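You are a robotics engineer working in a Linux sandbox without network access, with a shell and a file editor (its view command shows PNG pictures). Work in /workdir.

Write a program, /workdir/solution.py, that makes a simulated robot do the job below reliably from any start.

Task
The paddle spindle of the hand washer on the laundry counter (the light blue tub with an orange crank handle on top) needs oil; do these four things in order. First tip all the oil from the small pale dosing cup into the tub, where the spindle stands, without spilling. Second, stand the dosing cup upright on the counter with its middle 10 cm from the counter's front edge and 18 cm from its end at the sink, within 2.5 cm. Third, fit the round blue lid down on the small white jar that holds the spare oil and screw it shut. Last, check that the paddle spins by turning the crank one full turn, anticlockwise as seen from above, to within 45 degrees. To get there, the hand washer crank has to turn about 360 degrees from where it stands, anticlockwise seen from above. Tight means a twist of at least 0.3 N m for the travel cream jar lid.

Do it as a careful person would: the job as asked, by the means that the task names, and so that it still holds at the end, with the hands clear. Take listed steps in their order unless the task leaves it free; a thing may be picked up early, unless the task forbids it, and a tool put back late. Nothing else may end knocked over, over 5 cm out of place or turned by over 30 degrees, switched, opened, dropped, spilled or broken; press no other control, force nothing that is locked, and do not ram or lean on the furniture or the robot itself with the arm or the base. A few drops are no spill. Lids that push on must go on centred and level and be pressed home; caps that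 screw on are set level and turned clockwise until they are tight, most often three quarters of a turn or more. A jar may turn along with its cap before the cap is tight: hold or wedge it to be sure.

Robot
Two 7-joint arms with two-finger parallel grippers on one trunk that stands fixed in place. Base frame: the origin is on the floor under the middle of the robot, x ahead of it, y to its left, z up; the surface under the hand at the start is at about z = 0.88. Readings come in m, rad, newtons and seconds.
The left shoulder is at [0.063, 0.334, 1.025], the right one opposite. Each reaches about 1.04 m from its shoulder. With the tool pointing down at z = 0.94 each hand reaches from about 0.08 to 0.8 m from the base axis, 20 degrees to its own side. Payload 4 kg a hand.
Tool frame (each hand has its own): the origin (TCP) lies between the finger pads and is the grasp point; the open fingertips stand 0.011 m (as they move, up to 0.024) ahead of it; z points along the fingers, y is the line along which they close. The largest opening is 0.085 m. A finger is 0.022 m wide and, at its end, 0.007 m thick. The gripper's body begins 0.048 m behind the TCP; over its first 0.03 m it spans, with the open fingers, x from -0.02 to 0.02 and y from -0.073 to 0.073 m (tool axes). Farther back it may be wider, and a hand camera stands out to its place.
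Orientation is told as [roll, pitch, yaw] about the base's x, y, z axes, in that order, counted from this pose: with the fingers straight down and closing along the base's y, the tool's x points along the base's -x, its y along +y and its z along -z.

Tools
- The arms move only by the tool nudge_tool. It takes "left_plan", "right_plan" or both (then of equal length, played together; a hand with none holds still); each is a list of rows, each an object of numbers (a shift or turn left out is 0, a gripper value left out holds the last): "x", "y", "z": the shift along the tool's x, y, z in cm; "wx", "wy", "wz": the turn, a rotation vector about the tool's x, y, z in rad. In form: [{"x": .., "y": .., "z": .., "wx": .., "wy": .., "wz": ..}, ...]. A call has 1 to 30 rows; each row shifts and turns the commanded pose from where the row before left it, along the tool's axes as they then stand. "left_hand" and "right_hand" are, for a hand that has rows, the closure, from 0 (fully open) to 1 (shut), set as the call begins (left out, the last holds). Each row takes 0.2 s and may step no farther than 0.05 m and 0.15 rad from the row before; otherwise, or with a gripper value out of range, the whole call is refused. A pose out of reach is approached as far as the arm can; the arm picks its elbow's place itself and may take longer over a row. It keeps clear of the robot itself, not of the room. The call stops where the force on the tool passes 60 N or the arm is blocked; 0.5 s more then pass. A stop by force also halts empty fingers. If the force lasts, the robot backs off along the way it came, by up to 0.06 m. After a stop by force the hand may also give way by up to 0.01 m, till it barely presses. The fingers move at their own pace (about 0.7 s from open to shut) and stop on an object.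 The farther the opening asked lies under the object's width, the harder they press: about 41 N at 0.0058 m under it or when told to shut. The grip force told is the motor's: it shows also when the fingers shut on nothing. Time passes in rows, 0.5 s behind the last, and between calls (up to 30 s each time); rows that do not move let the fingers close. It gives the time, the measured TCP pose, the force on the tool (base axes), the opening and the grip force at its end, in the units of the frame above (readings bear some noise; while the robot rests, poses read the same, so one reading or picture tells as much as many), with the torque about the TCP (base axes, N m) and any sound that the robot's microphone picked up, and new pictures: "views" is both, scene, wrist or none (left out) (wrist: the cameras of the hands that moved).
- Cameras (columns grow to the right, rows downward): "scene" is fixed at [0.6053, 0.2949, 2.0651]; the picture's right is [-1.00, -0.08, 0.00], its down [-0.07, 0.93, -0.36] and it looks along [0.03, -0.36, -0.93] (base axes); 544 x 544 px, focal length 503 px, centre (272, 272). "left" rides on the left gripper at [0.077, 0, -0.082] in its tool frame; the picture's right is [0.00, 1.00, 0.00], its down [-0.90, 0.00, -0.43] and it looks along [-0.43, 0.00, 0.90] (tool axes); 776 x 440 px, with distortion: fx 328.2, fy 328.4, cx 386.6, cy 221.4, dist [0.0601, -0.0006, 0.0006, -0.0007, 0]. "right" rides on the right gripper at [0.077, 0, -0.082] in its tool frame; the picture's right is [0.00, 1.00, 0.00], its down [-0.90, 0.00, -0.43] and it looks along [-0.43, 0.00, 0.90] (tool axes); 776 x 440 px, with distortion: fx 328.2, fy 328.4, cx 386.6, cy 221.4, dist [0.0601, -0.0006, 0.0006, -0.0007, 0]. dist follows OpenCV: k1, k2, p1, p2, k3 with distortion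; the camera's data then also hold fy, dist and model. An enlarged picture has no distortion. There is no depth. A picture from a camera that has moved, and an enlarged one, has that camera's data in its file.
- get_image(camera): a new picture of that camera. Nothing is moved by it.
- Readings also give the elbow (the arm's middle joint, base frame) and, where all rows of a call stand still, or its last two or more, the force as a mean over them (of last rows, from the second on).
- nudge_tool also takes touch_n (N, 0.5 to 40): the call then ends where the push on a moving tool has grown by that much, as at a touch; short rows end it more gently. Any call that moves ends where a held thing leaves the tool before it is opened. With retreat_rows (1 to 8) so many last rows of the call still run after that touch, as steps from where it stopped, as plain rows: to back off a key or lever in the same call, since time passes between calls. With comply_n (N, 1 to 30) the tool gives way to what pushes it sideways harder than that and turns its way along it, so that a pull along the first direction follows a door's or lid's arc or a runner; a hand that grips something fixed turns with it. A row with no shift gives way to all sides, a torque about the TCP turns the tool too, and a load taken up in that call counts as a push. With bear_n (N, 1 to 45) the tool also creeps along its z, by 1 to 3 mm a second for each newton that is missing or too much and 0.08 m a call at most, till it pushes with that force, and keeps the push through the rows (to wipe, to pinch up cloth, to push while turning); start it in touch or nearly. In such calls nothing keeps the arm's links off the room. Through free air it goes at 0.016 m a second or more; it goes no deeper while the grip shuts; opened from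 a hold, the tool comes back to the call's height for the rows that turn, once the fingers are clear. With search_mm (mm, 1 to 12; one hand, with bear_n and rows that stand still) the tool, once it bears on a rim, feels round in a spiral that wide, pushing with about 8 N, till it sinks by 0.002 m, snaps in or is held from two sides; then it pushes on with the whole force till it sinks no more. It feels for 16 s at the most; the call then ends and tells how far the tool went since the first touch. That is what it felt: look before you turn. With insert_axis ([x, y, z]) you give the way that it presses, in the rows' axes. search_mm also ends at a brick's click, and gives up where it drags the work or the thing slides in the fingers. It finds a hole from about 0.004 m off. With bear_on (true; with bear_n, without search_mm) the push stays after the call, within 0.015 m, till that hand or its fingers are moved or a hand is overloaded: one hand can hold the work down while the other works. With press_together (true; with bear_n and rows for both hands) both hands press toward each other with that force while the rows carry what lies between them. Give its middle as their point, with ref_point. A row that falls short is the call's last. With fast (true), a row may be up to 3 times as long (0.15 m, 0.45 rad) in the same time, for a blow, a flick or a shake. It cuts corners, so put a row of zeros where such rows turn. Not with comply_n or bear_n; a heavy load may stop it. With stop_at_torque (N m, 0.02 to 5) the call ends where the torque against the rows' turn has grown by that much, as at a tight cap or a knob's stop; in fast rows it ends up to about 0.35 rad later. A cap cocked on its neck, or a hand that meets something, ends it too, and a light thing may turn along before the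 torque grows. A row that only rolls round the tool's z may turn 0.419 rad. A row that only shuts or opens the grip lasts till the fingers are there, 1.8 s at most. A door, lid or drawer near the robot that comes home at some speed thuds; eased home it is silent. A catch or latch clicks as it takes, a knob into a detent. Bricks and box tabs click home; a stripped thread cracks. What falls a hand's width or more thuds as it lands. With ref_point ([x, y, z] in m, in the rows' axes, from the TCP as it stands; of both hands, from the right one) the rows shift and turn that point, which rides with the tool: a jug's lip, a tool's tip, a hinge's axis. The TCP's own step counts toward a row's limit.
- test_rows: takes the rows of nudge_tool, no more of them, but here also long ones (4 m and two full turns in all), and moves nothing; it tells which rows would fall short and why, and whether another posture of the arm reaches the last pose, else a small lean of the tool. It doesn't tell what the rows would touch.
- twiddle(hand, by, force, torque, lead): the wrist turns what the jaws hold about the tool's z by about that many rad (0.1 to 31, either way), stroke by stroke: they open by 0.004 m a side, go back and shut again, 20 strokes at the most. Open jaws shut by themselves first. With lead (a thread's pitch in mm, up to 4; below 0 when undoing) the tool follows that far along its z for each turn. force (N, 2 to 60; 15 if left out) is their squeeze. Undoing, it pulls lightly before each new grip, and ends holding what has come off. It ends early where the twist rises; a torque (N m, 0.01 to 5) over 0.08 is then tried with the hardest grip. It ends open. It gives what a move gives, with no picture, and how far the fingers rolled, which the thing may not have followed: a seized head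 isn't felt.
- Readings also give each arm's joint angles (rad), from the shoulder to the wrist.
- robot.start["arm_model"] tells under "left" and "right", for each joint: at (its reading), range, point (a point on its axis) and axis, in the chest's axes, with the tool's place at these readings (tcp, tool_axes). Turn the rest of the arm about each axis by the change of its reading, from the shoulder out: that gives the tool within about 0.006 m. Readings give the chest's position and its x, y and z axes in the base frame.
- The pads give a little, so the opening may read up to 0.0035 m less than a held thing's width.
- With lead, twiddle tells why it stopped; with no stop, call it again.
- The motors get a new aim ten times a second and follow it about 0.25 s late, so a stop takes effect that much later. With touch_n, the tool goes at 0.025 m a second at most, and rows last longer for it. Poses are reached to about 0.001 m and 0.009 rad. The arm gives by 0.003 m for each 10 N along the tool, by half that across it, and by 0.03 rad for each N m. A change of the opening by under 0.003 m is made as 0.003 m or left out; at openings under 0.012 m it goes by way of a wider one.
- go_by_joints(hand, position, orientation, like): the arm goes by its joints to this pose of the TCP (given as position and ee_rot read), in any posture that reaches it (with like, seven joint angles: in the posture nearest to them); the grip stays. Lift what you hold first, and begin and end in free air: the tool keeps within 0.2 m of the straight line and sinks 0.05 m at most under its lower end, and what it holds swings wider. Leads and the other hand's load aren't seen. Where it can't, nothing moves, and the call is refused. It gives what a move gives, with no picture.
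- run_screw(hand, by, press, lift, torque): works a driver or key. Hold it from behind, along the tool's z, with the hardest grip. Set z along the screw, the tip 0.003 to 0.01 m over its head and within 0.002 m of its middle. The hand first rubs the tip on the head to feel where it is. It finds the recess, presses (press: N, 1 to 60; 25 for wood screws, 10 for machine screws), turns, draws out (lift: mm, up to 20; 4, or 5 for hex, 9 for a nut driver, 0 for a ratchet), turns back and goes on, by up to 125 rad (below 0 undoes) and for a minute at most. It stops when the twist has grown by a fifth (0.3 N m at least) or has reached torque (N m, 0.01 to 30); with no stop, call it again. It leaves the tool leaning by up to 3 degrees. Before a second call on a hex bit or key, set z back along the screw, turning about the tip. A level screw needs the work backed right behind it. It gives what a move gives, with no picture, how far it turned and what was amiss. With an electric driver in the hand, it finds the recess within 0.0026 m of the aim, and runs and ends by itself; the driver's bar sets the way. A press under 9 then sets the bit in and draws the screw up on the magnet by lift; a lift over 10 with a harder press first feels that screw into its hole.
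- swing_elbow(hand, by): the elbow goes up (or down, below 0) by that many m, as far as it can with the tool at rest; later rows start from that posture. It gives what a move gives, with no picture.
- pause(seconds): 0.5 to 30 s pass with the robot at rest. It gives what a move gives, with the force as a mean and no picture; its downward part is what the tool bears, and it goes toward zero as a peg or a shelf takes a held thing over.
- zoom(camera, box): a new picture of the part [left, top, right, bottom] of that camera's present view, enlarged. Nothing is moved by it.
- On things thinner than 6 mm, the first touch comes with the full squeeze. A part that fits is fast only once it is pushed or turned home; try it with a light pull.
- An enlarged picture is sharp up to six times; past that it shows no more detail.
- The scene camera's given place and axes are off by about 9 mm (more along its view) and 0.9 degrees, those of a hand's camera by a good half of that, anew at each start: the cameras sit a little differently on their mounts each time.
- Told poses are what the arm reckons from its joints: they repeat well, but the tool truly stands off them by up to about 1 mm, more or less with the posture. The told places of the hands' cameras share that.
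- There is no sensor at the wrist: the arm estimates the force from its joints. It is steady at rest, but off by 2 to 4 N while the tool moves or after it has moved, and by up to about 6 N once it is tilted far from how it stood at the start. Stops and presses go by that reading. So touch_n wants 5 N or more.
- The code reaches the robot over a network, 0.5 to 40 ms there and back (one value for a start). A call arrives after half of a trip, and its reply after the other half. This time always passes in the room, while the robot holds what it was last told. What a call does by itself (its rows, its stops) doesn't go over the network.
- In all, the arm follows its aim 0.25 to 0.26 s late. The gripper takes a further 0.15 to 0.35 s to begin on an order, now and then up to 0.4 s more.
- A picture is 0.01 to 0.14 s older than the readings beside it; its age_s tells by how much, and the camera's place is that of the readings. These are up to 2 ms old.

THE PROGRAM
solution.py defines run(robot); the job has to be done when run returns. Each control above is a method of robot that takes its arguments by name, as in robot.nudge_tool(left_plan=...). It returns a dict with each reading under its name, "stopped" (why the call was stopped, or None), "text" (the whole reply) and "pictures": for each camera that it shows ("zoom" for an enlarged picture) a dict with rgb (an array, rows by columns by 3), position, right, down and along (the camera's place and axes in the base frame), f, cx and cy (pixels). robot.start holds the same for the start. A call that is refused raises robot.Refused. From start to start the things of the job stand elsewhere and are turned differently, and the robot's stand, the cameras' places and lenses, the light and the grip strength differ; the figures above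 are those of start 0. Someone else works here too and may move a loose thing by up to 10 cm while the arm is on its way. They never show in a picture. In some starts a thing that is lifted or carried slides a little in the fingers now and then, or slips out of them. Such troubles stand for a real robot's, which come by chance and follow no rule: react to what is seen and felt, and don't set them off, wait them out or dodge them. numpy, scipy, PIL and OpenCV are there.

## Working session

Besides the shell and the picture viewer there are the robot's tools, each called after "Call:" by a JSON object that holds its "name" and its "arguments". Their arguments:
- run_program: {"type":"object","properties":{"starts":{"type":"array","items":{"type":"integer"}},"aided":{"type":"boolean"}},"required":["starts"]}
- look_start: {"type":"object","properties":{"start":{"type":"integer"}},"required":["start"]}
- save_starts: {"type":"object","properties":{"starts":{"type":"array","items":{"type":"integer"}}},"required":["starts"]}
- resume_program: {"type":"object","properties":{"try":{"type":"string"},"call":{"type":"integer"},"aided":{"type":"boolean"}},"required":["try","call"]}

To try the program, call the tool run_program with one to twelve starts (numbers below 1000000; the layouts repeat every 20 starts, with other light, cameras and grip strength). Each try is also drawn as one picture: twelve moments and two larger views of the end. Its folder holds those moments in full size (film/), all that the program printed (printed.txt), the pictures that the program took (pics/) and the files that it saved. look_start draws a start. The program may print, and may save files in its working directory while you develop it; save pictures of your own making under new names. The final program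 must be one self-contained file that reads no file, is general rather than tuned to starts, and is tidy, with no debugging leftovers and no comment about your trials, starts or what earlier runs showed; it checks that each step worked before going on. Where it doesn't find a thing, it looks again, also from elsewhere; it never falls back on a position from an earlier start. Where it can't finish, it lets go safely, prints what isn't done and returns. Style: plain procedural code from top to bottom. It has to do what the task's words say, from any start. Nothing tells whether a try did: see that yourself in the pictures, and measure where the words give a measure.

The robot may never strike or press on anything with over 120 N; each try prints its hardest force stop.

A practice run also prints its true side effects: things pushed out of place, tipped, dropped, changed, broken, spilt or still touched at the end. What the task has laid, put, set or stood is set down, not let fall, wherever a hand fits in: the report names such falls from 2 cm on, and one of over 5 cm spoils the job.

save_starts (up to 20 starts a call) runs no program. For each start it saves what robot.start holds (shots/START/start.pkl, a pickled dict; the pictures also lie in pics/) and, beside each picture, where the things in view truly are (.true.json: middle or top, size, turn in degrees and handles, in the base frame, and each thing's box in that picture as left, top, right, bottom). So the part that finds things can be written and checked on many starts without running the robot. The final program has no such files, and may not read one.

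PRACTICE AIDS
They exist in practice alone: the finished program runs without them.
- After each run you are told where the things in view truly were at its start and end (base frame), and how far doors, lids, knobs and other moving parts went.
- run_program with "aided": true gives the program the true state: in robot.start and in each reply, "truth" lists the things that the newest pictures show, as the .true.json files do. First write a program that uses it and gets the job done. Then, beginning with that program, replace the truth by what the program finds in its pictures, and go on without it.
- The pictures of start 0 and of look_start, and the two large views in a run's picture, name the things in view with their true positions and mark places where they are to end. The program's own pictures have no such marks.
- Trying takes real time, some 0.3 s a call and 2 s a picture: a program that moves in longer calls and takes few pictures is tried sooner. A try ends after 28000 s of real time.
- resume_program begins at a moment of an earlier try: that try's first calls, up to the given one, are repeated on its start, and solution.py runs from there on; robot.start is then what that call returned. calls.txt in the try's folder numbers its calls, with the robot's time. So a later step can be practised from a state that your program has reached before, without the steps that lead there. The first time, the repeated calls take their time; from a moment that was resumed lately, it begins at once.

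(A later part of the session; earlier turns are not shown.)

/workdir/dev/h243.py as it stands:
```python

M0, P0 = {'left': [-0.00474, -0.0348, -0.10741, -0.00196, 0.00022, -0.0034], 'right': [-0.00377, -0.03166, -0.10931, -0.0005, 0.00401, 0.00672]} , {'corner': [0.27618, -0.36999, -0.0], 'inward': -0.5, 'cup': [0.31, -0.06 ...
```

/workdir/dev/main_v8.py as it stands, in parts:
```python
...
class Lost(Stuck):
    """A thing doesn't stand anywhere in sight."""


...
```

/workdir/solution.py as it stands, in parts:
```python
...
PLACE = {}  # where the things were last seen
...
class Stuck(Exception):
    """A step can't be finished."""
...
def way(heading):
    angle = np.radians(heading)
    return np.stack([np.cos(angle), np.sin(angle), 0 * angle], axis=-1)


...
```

```bash
cd /workdir; sed -n 420,780p dev/main_v8.py
```

```text
    """A value that is high on a thing's top: blueness for the lid, brightness for the pale rims."""
    return (rgb[..., 2] - rgb[..., 0]) / 128 if kind == "lid" else np.log(rgb.mean(-1) + 20)


def find_ring(views, kind, near=None, reach=0.12, top=None):
    """The place where the views show a thing's round top best, or None."""
    height, outer, inner, enough = RIMS[kind]
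    step = 0.003 if kind == "tub" else 0.002 if near is None else 0.001
    low, high = ((0.12, -0.56), (0.98, 0.66)) if near is None else (near - reach - outer, near + reach + outer)
    points = grid(low, high, top or height, step)
    span = np.arange(-int(outer / step) - 3, int(outer / step) + 4) * step
    offset = span[:, None] + 1j * span + 1e-9
    ring = np.exp(-((abs(offset) - outer) / step - 0.3) ** 2)
    if inner:
        ring -= np.exp(-((abs(offset) - inner) / step + 0.3) ** 2)
    ring /= abs(ring).sum()
    outward = np.conj(offset) / abs(offset)
    edges, lines, cover = 0, 0, 0.0
    for view in views:
        rgb, seen = sample(view, points)
        dx, dy = np.gradient(cv2.GaussianBlur(shade(kind, rgb), (0, 0), 0.7))
        edge = seen * (dx + 1j * dy) / np.sqrt(dx ** 2 + dy ** 2 + 0.03 ** 2)
        edges, lines, cover = edges + edge, lines + edge ** 2, cover + seen
    score = fftconvolve(edges, outward * ring, "same").real + fftconvolve(lines, outward ** 2 * abs(ring), "same").real
    score /= 2 * fftconvolve(cover, abs(ring), "same") + 0.1 + 0.1 * len(views)
    other = PLACE.get({"cup": "jar", "jar": "cup"}.get(kind))
    if other is not None:
        score[np.linalg.norm(points[..., :2] - other[:2], axis=2) < 0.035] = 0
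    best = np.unravel_index(score.argmax(), score.shape)
    return points[best] if score[best] > enough else None


def fit_ring(view, kind, centre):
    """Centre, radius and fit (0 to 1) of the outline of a thing's top, from a near guess."""
    centre, radius = centre.copy(), RIMS[kind][1]
    spokes = way(np.arange(0, 360, 4))
    model = spokes + UP
    for reach in (0.004, 0.0025, 0.0015):
        along = np.arange(-reach - 0.001, reach + 0.0011, 0.0002)
        rgb, seen = sample(view, centre + (radius + along)[:, None] * spokes[:, None])
        fall = -gaussian_filter1d(shade(kind, rgb), 1.5, order=1)[:, 5:-5]
        edge, clear = along[5:-5][fall.argmax(1)], seen.all(1) * (50 * fall.max(1)).clip(0, 1)
        change = np.zeros(3)
        for scale in (0.003, 0.002, 0.001, 0.0007, 0.0005, 0.0005):
            weight = clear / (1 + ((edge - model @ change) / scale) ** 2) ** 2
            change = np.linalg.solve(model.T * weight @ model + 0.01 * np.eye(3), model.T @ (weight * edge))
        centre[:2] += change[:2]
        radius += change[2]
    return centre, radius, weight.mean()


def measure(view, kind, near, reach=0.12, top=None):
    """The exact place of a thing's top in a close view, or None."""
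    rough = find_ring([view], kind, near, reach, top)
    if rough is None:
        return None
    centre, radius, fit = fit_ring(view, kind, rough)
    return centre if fit > 0.2 and abs(radius - RIMS[kind][1]) < 0.002 else None


def find_washer(views):
    """Notes the tub's middle and the directions of its crank and its bridge; tells whether it could."""
    tub = find_ring(views, "tub")
    if tub is None:
        return False
    ahead, aside = way(np.arange(360))[:, None], way(np.arange(360) + 90)[:, None]
    rod = np.array([0.008 * way(a) + z * UP for a in range(0, 360, 45) for z in np.linspace(1.105, 1.145, 5)])
    bar = at(tub, 1.08) + np.linspace(0.08, 0.115, 8)[:, None] * ahead
    orange, white, cover = np.zeros((3, 360))
    for view in views:
        rgb, seen = sample(view, at(tub, 0) + CRANK_RADIUS * ahead + rod)
        orange += (seen & (rgb[..., 0] > 1.2 * rgb[..., 1]) & (rgb[..., 0] > 1.6 * rgb[..., 2])).mean(1)
        cover += seen.mean(1)
        strips = [sample(view, bar + s * aside) for s in (-0.027, -0.009, 0.009, 0.027)]
        red = np.array([np.log(rgb[..., 0] + 20) for rgb, _ in strips])
        white += ((red[1:3].min(0) - red[::3].max(0)) * np.all([seen for _, seen in strips], 0)).mean(1)
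    orange, white = gaussian_filter1d([orange / (cover + 0.2), white], 4, mode="wrap")
    if orange.max() < 0.45 or white.max() < 0.08:
        return False
    PLACE.update(tub=tub, crank=float(orange.argmax()), bridge=float(white.argmax()))
    return True


def first_line(points, lines, normal, within):
    """Distance along a normal, and strength, of the farthest long straight edge across it."""
    distance = points[within] @ way(normal)
    bins = np.round((distance - distance.min()) / 0.002).astype(int)
    count = np.bincount(bins)
    across = (lines[within] * np.exp(-2j * np.radians(normal))).real.clip(0)
    strength = np.bincount(bins, across) / count.clip(count.max() / 2)
    peaks, _ = find_peaks(strength, height=0.6 * strength.max(), prominence=0.15)
    return (distance.min() + 0.002 * peaks[-1], strength[peaks[-1]]) if len(peaks) else (0, 0)


def find_counter(views):
    """Notes the counter's front corner at the sink and the way inward; tells whether it could."""
    points = grid((0.12, -0.58), (0.68, 0.3), COUNTER, 0.002)
    layers = []
    for view in views:
        rgb, seen = sample(view, points)
        dx, dy = np.gradient(np.log(cv2.GaussianBlur(rgb, (0, 0), 0.8) + 15), axis=(0, 1))
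        layers.append(np.where(seen, ((dx + 1j * dy) ** 2).sum(2) / (dx ** 2 + dy ** 2 + 0.02 ** 2).sum(2), np.nan))
    layers = np.array(layers)
    shown = (~np.isnan(layers)).sum(0) > 1
    lines = np.zeros(shown.shape, complex)
    lines[shown] = np.nanmedian(layers.real[:, shown], 0) + 1j * np.nanmedian(layers.imag[:, shown], 0)
    in_front = shown & (points[..., 0] < 0.5) & (points[..., 1] > -0.25)
    fronts = {normal: first_line(points, lines, normal, in_front) for normal in np.arange(-8, 8.1, 0.5)}
    inward = max(fronts, key=lambda normal: fronts[normal][1])
    front, front_strength = fronts[inward]
    depth = points @ way(inward) - front
    at_sink = shown & (depth > 0) & (depth < 0.3) & (points[..., 1] < -0.15)
    end, end_strength = first_line(points, lines, inward + 90, at_sink)
    if min(front_strength, end_strength) < 0.4:
        return False
    PLACE.update(corner=front * way(inward) + end * way(inward + 90), inward=inward)
    return True


def find_cloth(views):
    """The heading from a coloured cloth that lies against the cup's foot to the cup, or None."""
    cup = PLACE["cup"]
    points = grid(cup - 0.12, cup + 0.12, COUNTER + 0.006, 0.002)
    rgb, seen = map(np.array, zip(*(sample(view, points) for view in views)))
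    for view, shown in zip(views, seen):
        sight = camera(view)[0] - points
        for height in (0.01, 0.03, 0.05):
            shown &= apart((points + sight * height / sight[..., 2:]).T, cup).T > 0.029
    coloured = (seen & (np.ptp(rgb, axis=3) > 0.45 * (rgb.max(3) + 15))).sum(0) > 0.6 * seen.sum(0)
    distance = apart(points.T, cup).T
    cloth = (cv2.medianBlur(coloured.astype(np.uint8), 3) > 0) & (distance > 0.02) & (distance < 0.085)
    cloth &= apart(points.T, PLACE["lid"]).T > 0.04
    if cloth.sum() < 200:
        return None
    outline = cv2.convexHull(cv2.findNonZero(cloth.astype(np.uint8)))
    close = points[(cv2.fillConvexPoly(np.zeros(cloth.shape, np.uint8), outline, 1) > 0) & (distance < 0.05)]
    return bearing(close.mean(0), cup) if len(close) > 270 else None


def oil_in_cup(view):
    """Whether the floor of the held cup looks deep olive rather than grey or faintly tinted."""
    floor = view["tcp"] - 0.02 * UP + np.linspace(0.002, 0.012, 6)[:, None, None] * way(np.arange(0, 360, 20))
    rgb, _ = sample(view, floor)
    return (rgb[..., 1] > 1.75 * rgb[..., 2]).mean() > 0.3


def lying_outline(margin):
    """Both ends and both flanks of the cup, grown by a margin: along its axis, across it and toward the camera."""
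    bow, length = way(np.linspace(25, 155, 6))[:, [2, 0, 1]], 0.0275 + margin
    return np.vstack([0.028 * bow + [length, 0, 0], 0.022 * bow - [length, 0, 0]] + [
        np.linspace([0.022, 0.0274 + margin, 0], [-0.022, 0.0226 + margin, 0], 6) * [1, side, 1] for side in (-1, 1)])


def lying_fit(views, cups, margin):
    """How well cups on their sides (x, y, heading of the mouth) stand out pale from what lies round them."""
    middle, axis = np.insert(cups[:, :2], 2, LYING_CUP, 1), way(cups[:, 2]) + 0.09 * UP
    outlines = np.vstack([lying_outline(-margin), lying_outline(margin)])
    fit, cover = 0, 0.5
    for view in views:
        across = np.cross(axis, camera(view)[0] - middle)
        across /= np.linalg.norm(across, axis=1, keepdims=True)
        rgb, seen = sample(view, middle[:, None] + outlines @ np.stack([axis, across, np.cross(across, axis)], 1))
        pale, seen = np.log(rgb.min(2) + 20).reshape(-1, 2, 4, 6), seen.reshape(-1, 2, 4, 6).all(1)
        step = pale[:, 0] - pale[:, 1]
        fit, cover = fit + (seen * step / (abs(step) + 0.15)).mean(2), cover + seen.mean(2)
    return ((fit / cover).mean(1) + (fit / cover).min(1)) / 2


def find_lying_cup(views):
    """The middle of the cup on its side and the heading of its mouth."""
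    spots = grid(PLACE["corner"], PLACE["corner"] + [0.4, 0.45, 0], 0, 0.005).reshape(-1, 3)
    spots = spots[(apart(spots.T, PLACE["tub"]) > 0.12) & (apart(spots.T, PLACE["jar"]) > 0.04)]
    cups = [spots + heading * UP for heading in range(0, 360, 15)]
    cups, fit = np.vstack(cups), np.concatenate([lying_fit(views, some, 0.004) for some in cups])
    for step, kept in ((0.002, 500), (0.0015, 200), (0.001, 50), (0.0005, 5)):
        nearby = np.array(list(itertools.product((-step, 0, step), repeat=3))) * [1, 1, 2500]
        cups = (cups[np.argsort(fit)[-kept:], None] + nearby).reshape(-1, 3)
        fit = lying_fit(views, cups, 0.0015)
    if fit.max() < 0.3:
        raise Stuck("the cup isn't to be seen")
    return at(cups[fit.argmax()], LYING_CUP), cups[fit.argmax(), 2]


def search(robot, kind):
    """Looks over the counter for a thing that isn't where it was, from the nearest lookout on."""
    views = []
    for spot in sorted(LOOKOUTS, key=lambda spot: apart(spot, PLACE[kind])):
        travel(robot, "left", at(spot, 1.18), aim(bearing(SHOULDER["left"], spot), 0 if HELD else 15))
        views += look(robot, "left")
        found = find_ring(views, kind)
        if found is not None and len(views) > 1:
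            PLACE[kind] = found
            return
    raise Lost(f"the {kind} isn't to be seen")


def still_there(robot, view, kind, within=0.015):
    """Notes where a thing stands now, searching if need be; tells whether that is near its old place."""
    found = measure(view, kind, PLACE[kind])
    if found is None:
        search(robot, kind)
        return False
    moved = apart(found, PLACE[kind])
    PLACE[kind] = found
    return moved < within


def look_at_washer(robot):
    views = []
    for back, turn in ((0.07, 10), (0.14, -10), (0.16, 40)):
        travel(robot, "right", at(PLACE["tub"], 1.3) - back * way(turn), aim(turn, 35))
        views += look(robot, "right")
        if find_washer(views):
            return
    raise Stuck("the washer isn't to be seen")


def washer_moved(robot):
    """Tells whether the washer has left its place; if so, the left hand makes room and the right finds it again."""
    tub = find_ring(look(robot, "right"), "tub", PLACE["tub"])
    if tub is not None and apart(tub, PLACE["tub"]) < 0.012:
        return False
    travel(robot, "left", *station(0.42, 0.15, 1.2, -20, HELD.get("cup", 25), 0), lowest=1.2, step=0.025)
    look_at_washer(robot)
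    go(robot, "right", [station(*REST["right"])])
    return True


# ---------------------------------------------------------------- the steps

def survey(robot):
    """Looks at the counter from several sides, calibrates the cameras and finds all the things."""
    views = [view_of("left"), view_of("right")]
    for view in views:
        MOUNT[view["hand"]] = np.r_[(view["position"] - view["tcp"]) @ view["axes"], 0, 0, 0]
    for stations in (SURVEY, SECOND_SURVEY):
        for left, right in stations:
            if move(robot, {"left": [station(*left)], "right": [station(*right)]}):
                raise Stuck(f"the arms were stopped: {NOW['stopped']}")
            views += look(robot, "left", "right")
        calibrated = calibrate(views)
        for kind in ("cup", "jar", "lid"):
            PLACE[kind] = find_ring(views, kind)
        missing = [kind for kind in ("cup", "jar", "lid") if PLACE[kind] is None]
        missing += [name for name, find in (("washer", find_washer), ("counter", find_counter)) if not find(views)]
        if calibrated and not missing:
            break
    if missing:
        raise Stuck("not found: " + ", ".join(missing))
    PLACE["cloth"] = find_cloth(views)
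    go(robot, "right", [station(*REST["right"])])


def take(robot, kind, special=None):
    """Finds the cup or the lid again from close by and grips it with the left hand.

    A special grip is given as the TCP's height, the heading and the lean.
    """
    height, leans, roll, opening = GRASPS[kind]
    straighten(robot, "left")
    for _ in range(8):
        grip(robot, "left", 0.085)
        usual = height, *free_grip("left", at(PLACE[kind], height), leans, roll, 0.33, obstacles(kind))
        height, heading, lean = special or usual
        R = aim(heading, lean, roll)
        travel(robot, "left", at(PLACE[kind], height + 0.09) - 0.04 * at(R[:, 0], 0), R)
        NOW.update(robot.swing_elbow(hand="left", by=0.2))
        if washer_moved(robot) or not still_there(robot, *look(robot, "left"), kind):
            continue
        grasp = at(PLACE[kind], height)
        go(robot, "left", [(at(grasp, RIMS[kind][0] + 0.03), R)])
        grip(robot, "left", opening)
        if not move(robot, {"left": [(grasp, R)]}, step=0.005, touch_n=10):
            found = measure(*look(robot, "left"), kind, PLACE[kind], reach=0.01)
            if found is not None and apart(found, grasp) < 0.006 and abs(grip(robot, "left", 0) - 0.055) < 0.008:
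                HELD[kind] = lean
                return
        grip(robot, "left", 0.085)
        rise(robot, "left", 0.07)
    raise Stuck(f"the {kind} couldn't be gripped")


def set_down(robot, place):
    """Lowers what the left hand holds until it stands at a place, lets go and rises."""
    (kind, lean), = HELD.items()
    height, _, roll, _ = GRASPS[kind]
    heading, _ = free_grip("left", at(place, height), (lean,), roll, 0.33, obstacles())
    R = aim(heading, lean, roll)
    travel(robot, "left", at(place, height + 0.02), R, lowest=height + 0.07, step=0.025)
    if not move(robot, {"left": [(at(place, height - 0.016), R)]}, step=0.002, touch_n=5):
        raise Stuck(f"the {kind} didn't meet the counter")
    release(robot, 0.085)
    PLACE[kind] = at(place, RIMS[kind][0])
    go(robot, "left", [(at(place, height + 0.07), R), (at(place, height + 0.09) - 0.04 * at(R[:, 0], 0), R)], step=0.02)


def pin_cloth(robot, spot, posts):
    """Presses the shut right fingers on a spot of a cloth; gives the poses that lead away from it."""
    R = aim(*free_grip("right", spot, (65,), 0, 0.285, posts))
    pin = spot - 0.015 * R[:, 2]
    waiting = pin + 0.12 * UP - 0.04 * at(R[:, 2], 0)
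    travel(robot, "right", waiting, R)
    go(robot, "right", [(pin + 0.015 * UP, R)], step=0.02)
    move(robot, {"right": [(pin - 0.015 * UP, R)]}, step=0.002, touch_n=8)
    for _ in range(10):
        if NOW["right_ft_force"][2] < 35:
            move(robot, {"right": [(pose("right")[0] - 0.005 * UP, R)]}, step=0.003)
    return [(pin + 0.04 * UP, R), (waiting, R)]


def draw_cup(robot, away):
    """Leans the held cup toward the pinned cloth and draws it off, until nothing pulls on it any more."""
    cup, R = pose("left")
    foot, slack = at(cup, COUNTER + 0.003) - 0.022 * way(away), np.array(NOW["left_ft_force"])
    for tilt in (24, 32):
        turn = Rotation.from_rotvec(tilt * way(away - 90), degrees=True).as_matrix()
        leaning = foot + turn @ (cup - foot)
        path = [(leaning + out * way(away) + up * UP, turn @ R) for out, up in ((0.012, 0.007), (0.055, 0.013))]
        move(robot, {"left": path}, step=0.002, turn=0.04)
        if (slack - NOW["left_ft_force"]) @ way(away) < 8:
            go(robot, "left", [(cup + 0.06 * way(away) + 0.03 * UP, R)], turn=0.06)
            return
        move(robot, {"left": [path[0], (cup, R)]}, step=0.005, turn=0.06)
    raise Stuck("a cloth clings to the cup")


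def take_off_cloth(robot, away):
    """Takes the cup from a cloth that may cling to its foot, while the right hand keeps the cloth in place."""
    first_seen = PLACE["cup"]
    side = np.sign(way(away - 90) @ (first_seen - SHOULDER["left"]))
    take(robot, "cup", special=(0.914, away - 90 * side, 45))
    cup, R = pose("left")
    if apart(cup, first_seen) > 0.02:
        return
    grip(robot, "right", 0)
    straighten(robot, "right", BENT_BACK)
    balls = [*zip(cup + HAND[11:, :3] @ R.T, HAND[11:, 3]), (cup + 0.06 * way(away), 0.03)]
    posts = np.vstack([obstacles(), [[x, y, radius, z + radius] for (x, y, z), radius in balls]])
    retreat = pin_cloth(robot, at(cup, 0.895) - 0.062 * way(away), posts)
    try:
        draw_cup(robot, away)
    finally:
        go(robot, "right", retreat, step=0.01)
        straighten(robot, "right")
        go(robot, "right", [station(*REST["right"])])
        grip(robot, "right", 0.085)


def tip_cup(robot):
    """Tips the held cup over the tub and rights it again; tells whether the tub still stood there for it."""
    path = plan_pour()
    p, R = pose("left")
    outward = bearing(SHOULDER["left"], PLACE["tub"])
    side = np.sign(np.cross(p - SHOULDER["left"], R[:, 2])[2])
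    above = at(SHOULDER["left"], 1.2) + 0.73 * way(outward)
    travel(robot, "left", above, aim(outward + 20 * side, HELD["cup"]), step=0.025)
    if washer_moved(robot):
        return False
    go(robot, "left", [(above, path[0][1])])
    NOW.update(robot.swing_elbow(hand="left", by=0.2))
    travel(robot, "left", *path[0], lowest=1.17, step=0.02)
```

```bash
cd /workdir; sed -n 780,1030p dev/main_v8.py; cat dev/exp_cycle3.py; cat dev/wrap.py; wc dev/h243.py
```

```text
    travel(robot, "left", *path[0], lowest=1.17, step=0.02)
    if washer_moved(robot):
        return False
    go(robot, "left", path[1:], step=0.01, turn=0.05)
    NOW.update(robot.pause(seconds=4))
    go(robot, "left", path[::-1], step=0.01, turn=0.05)
    travel(robot, "left", above, path[0][1], lowest=1.17)
    return True


def pour_oil(robot):
    if PLACE["cloth"] is not None:
        take_off_cloth(robot, PLACE["cloth"])
        PLACE["cloth"] = None
    for _ in range(5):
        if not HELD:
            take(robot, "cup")
        if tip_cup(robot) and not oil_in_cup(*look(robot, "left")):
            return
    raise Stuck("oil is left in the cup")


def look_for_lying_cup(robot, goal):
    travel(robot, "left", *station(*REST["left"]))
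    straighten(robot, "right")
    views = []
    for shift, heading in ((0.13, 40), (0, 10), (-0.06, -20)):
        travel(robot, "right", at(goal + shift * way(90), 1.15), aim(heading, 25))
        views += look(robot, "right")
    travel(robot, "right", *station(*REST["right"]))
    return find_lying_cup(views)


def stand_up_cup(robot, goal):
    """Takes the toppled cup across its middle, leaning in from its mouth, and stands it up at the goal.

    Where it lies too close to the tub for that, it is taken from the open side and only laid at the goal.
    """
    middle, mouth = look_for_lying_cup(robot, goal)
    grasp, R = middle + 0.005 * way(mouth), aim(mouth, -35)
    if clearance(HAND, grasp, R, obstacles("cup")) < -0.01:  # the tub is narrower than its rim
        grasp, R = middle, aim(bearing(middle, PLACE["tub"]), 50)
    near = grasp - 0.06 * R[:, 2]
    cramped = apart(wrist(grasp, R), SHOULDER["right"]) < 0.24
    hand = "left" if cramped and stretch("left", at(near, 1.18), R) < 0.71 else "right"
    outward = bearing(SHOULDER[hand], grasp)
    off = (bearing(grasp, grasp + R[:, 0]) - outward + 180) % 360 - 180
    path = [(at(near, 1.18), aim(outward, 20, -off / 2)), (at(near, 1.18), R), (near, R)]
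    straighten(robot, hand)
    go(robot, hand, path)
    if not move(robot, {hand: [(grasp, R)]}, step=0.005, touch_n=8) and grip(robot, hand, 0) > 0.04:
        R = aim(*free_grip(hand, at(goal, 0.915), (50,), 0, 0.3, obstacles("cup")))
        move(robot, {hand: [*path[::-1], (at(goal, 1.18), R), (at(goal, 0.94), R)]}, step=0.025)
        p, R = pose(hand)
        move(robot, {hand: [(at(p, 0.895), R)]}, step=0.002, touch_n=5)
        PLACE["cup"] = at(p, RIMS["cup"][0])
    grip(robot, hand, 0.085)
    back_off(robot, hand, 0.05)
    straighten(robot, hand)
    go(robot, hand, [station(*REST[hand])])


def stand_cup(robot):
    goal = PLACE["corner"] + 0.10 * way(PLACE["inward"]) + 0.18 * way(PLACE["inward"] + 90)
    for _ in range(5):
        try:
            if not HELD:
                take(robot, "cup")
            set_down(robot, goal)
            still_there(robot, *look(robot, "left"), "cup")
            if apart(PLACE["cup"], goal) < 0.015:
                return
        except Lost:
            stand_up_cup(robot, goal)
    raise Stuck("the cup doesn't stand at its place")


def held_lid(view):
    """From the TCP to the middle of the held lid's top; its size in the picture gives its depth."""
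    centre, radius, fit = fit_ring(view, "lid", view["tcp"] - (GRASPS["lid"][0] - RIMS["lid"][0]) * UP)
    origin, _ = camera(view)
    return origin + (centre - origin) * RIMS["lid"][1] / radius - view["tcp"] if fit > 0.35 else None


def start_lid(robot):
    """Sets the held lid on the jar and runs it down the thread; tells whether it then sits there."""
    for _ in range(5):
        R = aim(bearing(SHOULDER["left"], PLACE["jar"]), 0, GRASPS["lid"][2])
        travel(robot, "left", at(PLACE["jar"], 0.98) - 0.06 * R[:, 0], R, lowest=0.97, step=0.03)
        view, = look(robot, "left")
        if still_there(robot, view, "jar"):
            break
    else:
        raise Stuck("the jar keeps moving")
    lid = held_lid(view)
    if lid is None:
        set_down(robot, PLACE["lid"])
        return False
    seat = at(PLACE["jar"], SEATED_LID) - lid
    go(robot, "left", [(at(seat, 0.98), R), (seat + 0.014 * UP, R)], step=0.02)
    if not move(robot, {"left": [(seat - 0.006 * UP, R)]}, step=0.001, touch_n=6):
        return False
    press = float(np.clip(0.6 * NOW["left_finger_force"], 10, 20))  # any more would slide the fingers down the lid
    send(robot, left_plan=[{}] * 4, bear_n=press)
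    for _ in range(3):
        if send(robot, left_plan=[{"wz": 0.1}] * 13, bear_n=press, stop_at_torque=0.6, ref_point=(R.T @ lid).tolist()):
            break
    release(robot, 0.08)
    rise(robot, "left", 0.06)
    R = aim(bearing(SHOULDER["left"], PLACE["jar"]), 0, 40)
    go(robot, "left", [(at(PLACE["jar"], 1.02) - 0.04 * R[:, 0], R)])
    found = measure(*look(robot, "left"), "lid", PLACE["jar"], reach=0.02, top=SEATED_LID + 0.001)
    if found is None:
        return False
    PLACE.update(lid=found, jar=at(found, RIMS["jar"][0]))
    return True


def tighten_lid(robot):
    """The right hand holds the jar while the left, leaning out of its way, turns the lid tight."""
    jar = at(PLACE["jar"], 0)
    heading, lean = free_grip("right", jar + 0.902 * UP, (62,), 0, 0.265, obstacles("jar", "lid"))
    hold, hold_axes = jar + 0.902 * UP - 0.008 * way(heading), aim(heading, lean)
    lead = np.clip(bearing(SHOULDER["left"], jar) + 135 - heading, -10, 30)
    R = aim(heading + 180 + lead, 30, 180)
    grasp = jar + 0.9255 * UP - 0.018 * R[:, 2]
    stroke = [swung(grasp, R, jar, -angle) for angle in np.arange(0, lead + 31, 2)]
    waiting = grasp + 0.08 * way(heading) + 0.1 * UP
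    go(robot, "left", [(waiting, R)])
    straighten(robot, "right", BENT_BACK)
    travel(robot, "right", hold + 0.05 * UP, hold_axes)
    go(robot, "right", [(hold, hold_axes)], step=0.01)
    if abs(grip(robot, "right", 0) - 0.054) > 0.006:
        raise Stuck("the right hand didn't get hold of the jar")
    go(robot, "left", [(grasp - 0.04 * R[:, 2], R), (grasp, R)], step=0.015)
    firm_strokes = 0
    for _ in range(12):
        if abs(grip(robot, "left", 0) - 0.058) > 0.004:
            break
        stopped = move(robot, {"left": stroke[1:]}, stop_at_torque=0.8)
        if stopped and "torque" not in stopped:
            break
        twist = NOW["left_moment"][2]
        grip(robot, "left", 0.075)
        firm_strokes += bool(stopped) or twist - NOW["left_moment"][2] > 0.3  # in a weak hold the jar slips first
        if firm_strokes == 2:
            break
        go(robot, "left", stroke[:1])
    grip(robot, "left", 0.08)
    p, turned = pose("left")
    go(robot, "left", [(p - 0.05 * turned[:, 2], turned), (waiting, R)])
    travel(robot, "left", *station(*REST["left"]))
    grip(robot, "right", 0.085)
    rise(robot, "right", 0.1)
    if firm_strokes < 2:
        raise Stuck("the lid didn't come tight")
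    if measure(*look(robot, "right"), "lid", jar, reach=0.02, top=SEATED_LID) is None:
        raise Stuck("the lid isn't seen on the jar")


def close_jar(robot):
    for _ in range(5):
        if not HELD:
            take(robot, "lid")
        if start_lid(robot):
            return tighten_lid(robot)
    raise Stuck("the lid doesn't sit on the jar")


def turn_crank(robot):
    """The handle is fixed to the crank, so the hand turns with it, a quarter of a turn at a time."""
    grip(robot, "right", 0.06)
    straighten(robot, "right")
    look_at_washer(robot)
    start, turned = PLACE["crank"] - PLACE["bridge"], 0
    for _ in range(5):
        tub, angle, outward = at(PLACE["tub"], 0), PLACE["crank"], bearing(SHOULDER["right"], PLACE["tub"])
        lean = np.interp(apart(tub, SHOULDER["right"]), (0.6, 0.68), (45, 56))  # keeps the camera off the window sill
        while turned < 358:
            off = (angle - outward + 50) % 90 - 50
            by = min(45 - off, 360 - turned)
            grasp, R = tub + CRANK_RADIUS * way(angle) + 1.13 * UP, aim(outward + off, lean)
            if pose("right")[0][2] > 1.2:
                go(robot, "right", [(grasp - 0.08 * R[:, 2], R)])
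                if move(robot, {"right": [(grasp, R)]}, step=0.005, touch_n=8):
                    break
            else:
                go(robot, "right", [(grasp, R)])
            if abs(grip(robot, "right", 0) - 0.0235) > 0.005:
                break
            go(robot, "right", [swung(grasp, R, tub, part) for part in np.linspace(0, by, int(by / 4) + 2)[1:]])
            grip(robot, "right", 0.06)
            angle, turned = angle + by, turned + by
        grip(robot, "right", 0.06)
        back_off(robot, "right", 0.08)
        look_at_washer(robot)
        turned += (PLACE["crank"] - PLACE["bridge"] - start - turned + 180) % 360 - 180
        if turned > 340:
            return
    raise Stuck(f"the crank turned by {turned:.0f} degrees only")


def persist(robot, step):
    """Does a step, and takes it up again when the carried thing slips out of the fingers."""
    for _ in range(4):
        try:
            return step(robot)
        except Slipped as slip:
            print(f"Once more: {slip}.")
    raise Stuck("things keep slipping out of the fingers")


def withdraw(robot, hand):
    grip(robot, hand, 0.085)
    p, R = pose(hand)
    p = p - 0.05 * R[:, 2]
    move(robot, {hand: [(p, R), (at(p, max(p[2], 1.18)), R)]}, step=0.02)


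def let_go(robot):
    """Puts back what is carried, or else lowers it where it is; opens both hands and lifts them clear."""
    try:
        withdraw(robot, "right")
        if HELD:
            set_down(robot, PLACE[next(iter(HELD))])
    except (Stuck, robot.Refused) as trouble:
        print(f"Not put back: {trouble}.")
    if HELD:
        HELD.clear()
        p, R = pose("left")
        move(robot, {"left": [(at(p, COUNTER), R)]}, step=0.005, touch_n=6)
    withdraw(robot, "left")


def run(robot):
    for notes in (NOW, MOUNT, PLACE, HELD):
        notes.clear()
    NOW.update(robot.start)
    steps = [("pour the oil into the tub", pour_oil), ("stand the cup at its place", stand_cup),
             ("screw the lid on the jar", close_jar), ("turn the crank once", turn_crank)]
    try:
        survey(robot)
        while steps:
            persist(robot, steps[0][1])
            print(f"Done: {steps.pop(0)[0]}.")
    except (Stuck, robot.Refused) as trouble:
        print(f"Stopped: {trouble}. Not done: {'; '.join(name for name, _ in steps)}.")
        let_go(robot)


def experiment(robot):
    NOW.update(robot.start)
    MOUNT.update({k: np.array(v) for k, v in M0.items()})
    PLACE.update({k: np.array(v) if isinstance(v, list) else v for k, v in P0.items()})
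    goal = PLACE["corner"] + [0.1, 0.18, 0]
    PLACE["cup"] = at(goal, 0.935)
    travel(robot, "left", *station(*REST["left"]))
    def cup():
        t = _truth(robot).get("dosing cup") or _truth(robot, "right").get("dosing cup")
        return t and (t["centre"], t["tilt"], t["yaw"])
    for dx, dy, mouth, push in CASES:
        now = cup()
        if now and now[1] > 10:
            print("not upright", now); break
        here = np.array(now[0]) if now else goal
        R = aim(*free_grip("right", at(here, 0.915), (50,), 0, 0.28, obstacles("cup")))
        straighten(robot, "right")
        go(robot, "right", [(at(here, 1.2), R), (at(here, 0.915), R)], step=0.03)
        grip(robot, "right", 0)
        spot = goal + [dx, dy, 0]
        outward = bearing(SHOULDER["right"], spot)
        off = np.clip((mouth - outward + 180) % 360 - 180, -170, 170)
        L = aim(outward + off, -35)
        path = [(at(spot, 1.2), aim(outward + off / 2)), (at(spot, 1.2), L), (at(spot, 0.93), L)]
        go(robot, "right", [(at(here, 1.2), R)] + path)
        move(robot, {"right": [(at(spot, 0.895), L)]}, step=0.002, touch_n=5)
        grip(robot, "right", 0.085)
        go(robot, "right", path[::-1])
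        straighten(robot, "right")
        go(robot, "right", [station(*REST["right"])])
        if push:
            here = np.array(cup()[0])
            R = aim(0, 50)
            straighten(robot, "left")
            go(robot, "left", [(here + 0.15 * UP, R), (here, R)], step=0.025)
            print("pushing with", grip(robot, "left", 0))
            there = at(PLACE["tub"], here[2]) + [-push, 0, 0]
            go(robot, "left", [(here + 0.003 * UP, R), (there + 0.003 * UP, R), (there, R)], step=0.02)
            grip(robot, "left", 0.085)
            back_off(robot, "left", 0.07)
            travel(robot, "left", *station(*REST["left"]))
        print("CASE", dx, dy, mouth, "laid", cup())
        PLACE["cup"] = at(goal, 0.935)
        stand_cup(robot)
        print("   then", cup())

# ================= development wrapper
import json as _json, inspect as _inspect, time as _time
_LOG = open("log.txt", "w"); _TRUTH = open("truth.jsonl", "w"); _T = {}; _CALLS = open("calls.jsonl", "w")
np.set_printoptions(precision=4, suppress=True, linewidth=200)
def _log(*a): print(*a, file=_LOG, flush=True)
_STEPS = ("survey", "search", "look_at_washer", "take", "take_off_cloth", "pin_cloth", "draw_cup", "set_down", "pour_oil", "washer_moved", "tip_cup", "stand_up_cup", "stand_cup", "start_lid", "tighten_lid", "close_jar", "turn_crank", "let_go", "straighten", "experiment")
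def _where():
    for f in _inspect.stack(0):
        if f.function in _STEPS: return f"{f.function}:{f.lineno}"
    return "?"
class _Robot:
    def __init__(self, robot): self._r = robot; self.start = robot.start; self.Refused = robot.Refused; self.n = 0; self._rec(robot.start, "start")
    def _rec(self, r, tag):
        for t in r.get("truth") or []:
            old = _T.get(t["name"])
            if old and "centre" in t and t["name"] not in ("hand washer crank",) and np.linalg.norm(np.array(t["centre"]) - old["centre"]) > 0.006: _log("   MOVED", t["name"], old["centre"], "->", t["centre"], t.get("tilt"))
            _T[t["name"]] = t
        if r.get("pictures"):
            _TRUTH.write(_json.dumps(dict(tag=tag, time=r.get("time"), truth=r.get("truth"), cams={k: list(map(float, v["position"])) for k, v in r["pictures"].items()},
                hands={h: [r[h + "_position"], r[h + "_ee_rot"], r[h + "_width"]] for h in ("left", "right")})) + "\n"); _TRUTH.flush()
    def __getattr__(self, name):
        def call(**kw):
            r = getattr(self._r, name)(**kw); self.n += 1; tag = _where()
            if name in ("get_image", "zoom"): return r
            if name == "test_rows": _log(self.n, tag, "test_rows", r["text"][:150].replace("\n", " ")); return r
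            _CALLS.write(_json.dumps(dict(name=name, tag=tag, kw=kw, r={k: v for k, v in r.items() if k not in ("pictures", "truth", "text")}), default=lambda a: np.asarray(a).tolist()) + "\n"); _CALLS.flush()
            ex = " | ".join(l for l in r["text"].split("\n") if not l.startswith(("time", "left_", "right_", "chest")) and "joints allow" not in l)
            opts = {k: (len(v) if k.endswith("plan") else np.round(v, 3).tolist() if not isinstance(v, str) else v) for k, v in kw.items()}
            for h in ("left", "right"):
                if h + "_plan" in kw or name != "nudge_tool":
                    _log(self.n, tag, h[0], f"t{r['time']}", r[h + "_position"], "q", str(np.round(r[h + "_joint angles"], 1).tolist()).replace(" ", ""), "F", r[h + "_ft_force"], "M", r[h + "_moment"], "w", r[h + "_width"], r[h + "_finger_force"], str(opts).replace("'", "").replace("_plan", ""), ex[:160])
            self._rec(r, tag.split(":")[0])
            return r
        return call
_NAME = {"cup": "dosing cup", "jar": "travel cream jar", "lid": "travel cream jar lid", "tub": "hand washer crank"}
def _err(kind, p):
    t = _T.get(_NAME.get(kind))
    return "" if t is None or p is None else "ERR " + str(np.round((p[:2] - t.get("pivot", t["centre"])[:2]) * 1000, 1))
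def _spy(name, fmt):
    f = globals()[name]
    def g(*a, **k):
        t0 = _time.time(); r = f(*a, **k)
        try: _log("  >", name, fmt(a, r), f"{_time.time() - t0:.1f}s")
        except Exception as e: _log("  >", name, "spy failed", e)
        return r
    globals()[name] = g
_spy("find_ring", lambda a, r: f"{a[1]} {r} {_err(a[1], r)}")
_spy("fit_ring", lambda a, r: f"{a[1]} {r[0]} r {r[1]:.4f} fit {r[2]:.2f} {_err(a[1], r[0])}")
_spy("calibrate", lambda a, r: f"{r} {MOUNT}")
_spy("tie_points", lambda a, r: len(r))
_spy("find_cloth", lambda a, r: r)
_spy("held_lid", lambda a, r: r)
_spy("oil_in_cup", lambda a, r: r)
_spy("free_grip", lambda a, r: f"{r[0]:.0f} off {r[0] - bearing(SHOULDER[a[0]], a[1]):.0f} lean {r[1]} clear {clearance(HAND, a[1], aim(*r, a[3]), a[5]):.3f}")
_spy("plan_pour", lambda a, r: [round(float(p[2]), 2) for p, _ in r[::2]])
def _washer(a, r):
    k = _T.get("hand washer crank")
    return f"{r} crank {PLACE.get('crank')} bridge {PLACE.get('bridge')} " + (f"TRUE {bearing(k['pivot'], k['handles'][0]) % 360:.0f} {(_T['hand washer']['yaw'] + 90) % 360}" if k else "")
_spy("find_washer", _washer)
_spy("find_counter", lambda a, r: f"{r} {PLACE.get('corner')} {PLACE.get('inward')} " + (f"TRUE {np.array(_T['laundry counter']['top'][:2]) - [.148, .75]}" if "laundry counter" in _T else ""))
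def _truth(robot, cam="scene"):
    return {t["name"]: t for t in robot.get_image(camera=cam)["truth"]}
_run = run
def run(robot):
    robot = _Robot(robot)
    try: (experiment if "experiment" in globals() else _run)(robot)
    except Exception:
        import traceback; t = traceback.format_exc(); _log(t); print("CRASH", t.strip().split("\n")[-1])
  2  44 351 dev/h243.py
```

```bash
cd /workdir; python - <<'E'
s=open('dev/main_v8.py').read()
old='''        score[np.linalg.norm(points[..., :2] - other[:2], axis=2) < 0.035] = 0
'''
new=old+'''    if "corner" in PLACE:
        score[((points - PLACE["corner"]) @ way(PLACE["inward"] + np.array([0, 90])).T).min(2) < 0] = 0
'''
assert s.count(old)==1
s=s.replace(old,new)
old='''    raise Stuck(f"the {kind} couldn't be gripped")'''
assert s.count(old)==1
s=s.replace(old,'''    raise Lost(f"the {kind} couldn't be gripped")''')
s=s.replace('''    """A thing doesn't stand anywhere in sight."""''','''    """A thing isn't found standing where it can be gripped."""''')
s=s.replace('''"""The place where the views show a thing's round top best, or None."""''','''"""The place over the counter where the views show a thing's round top best, or None."""''')
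open('dev/main_v8.py','w').write(s)
E
cat dev/h243.py; echo; (cat dev/main_v8.py dev/wrap.py dev/h243.py; echo; echo 'CASES = [(0.105,-0.13,-82,0),(0.01,0.0,80,0.16)]'; cat dev/exp_cycle3.py) > solution.py; python -c "import solution"
```

```text
M0, P0 = {'left': [-0.00474, -0.0348, -0.10741, -0.00196, 0.00022, -0.0034], 'right': [-0.00377, -0.03166, -0.10931, -0.0005, 0.00401, 0.00672]} , {'corner': [0.27618, -0.36999, -0.0], 'inward': -0.5, 'cup': [0.31, -0.06, 0.935], 'jar': [0.352, 0.26, 0.927], 'lid': [0.58, 0.058, 0.892], 'tub': [0.642, -0.23, 1.04], 'crank': 353.0, 'bridge': 171.0}
```

Call:
{"name": "resume_program", "arguments": {"try": "086_start243", "call": 41, "aided": true}}

```text
start 243: the program ran to its end; ended at 284 s after 76 calls; force stops 0; side effects: none; picture: runs/099_start243/film.png
truly, at the start (base frame, m): dosing cup middle [0.309, -0.059, 0.908], turned 78.0 degrees; hand washer middle [0.635, -0.228, 0.98], turned 83.0 degrees; laundry counter top [0.428, 0.38, 0.88], turned -90.0 degrees; travel cream jar middle [0.352, 0.262, 0.903], turned -123.0 degrees; hand washer crank middle [0.662, -0.231, 1.028], turned to -0.0 degrees (shut 0.0, open 360.0); blue sock middle [0.428, 0.085, 0.883], its own corners [[0.478, 0.161, 0.883], [0.419, 0.184, 0.883], [0.35, 0.018, 0.883], [0.406, -0.029, 0.883]], 100% lying open; scouring sponge middle [0.4, -0.32, 0.896]; travel cream jar lid middle [0.58, 0.06, 0.886], turned 90.0 degrees
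truly, at the end (base frame, m): dosing cup middle [0.377, -0.191, 0.908], turned 101.0 degrees; hand washer middle [0.635, -0.228, 0.98], turned 83.0 degrees; laundry counter top [0.428, 0.38, 0.88], turned -90.0 degrees; travel cream jar middle [0.352, 0.262, 0.903], turned -123.0 degrees; hand washer crank middle [0.662, -0.231, 1.028], turned to 0.0 degrees (shut 0.0, open 360.0); scouring sponge middle [0.386, -0.313, 0.896]; blue sock middle [0.428, 0.085, 0.883], its own corners [[0.478, 0.161, 0.883], [0.419, 0.184, 0.883], [0.35, 0.018, 0.883], [0.406, -0.029, 0.883]], 100% lying open; travel cream jar lid middle [0.58, 0.06, 0.886], turned 90.0 degrees; laundry soap bar middle [0.66, 0.17, 0.893], turned 90.0 degrees
truly, parts that move: hand washer crank turns from 0 (shut) to 360 (open) degrees: -0 at the start, -0 to -0 on the way, 0 at the end; tap spout turns from 0 (shut) to 60 (open) degrees: 0 at the start, 0 to 0 on the way, 0 at the end; right laundry counter door turns from 0 (shut) to 100 (open) degrees: 0 at the start, 0 to 0 on the way, 0 at the end
CASE 0.105 -0.13 -82 laid ([0.474, -0.314, 0.905], 85, 12.0)
   then ([0.377, -0.191, 0.908], 0, 101.0)
CRASH <run_path>.Stuck: the right arm was stopped: stopped in row 17 (left hand): the arm was blocked (hand on the other arm); the commanded pose is now the measured one
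```

```bash
cd /workdir; cp dev/main_v7.py solution.py; ls runs | tail -3
```

```text
097_start243
098_start243
099_start243
```

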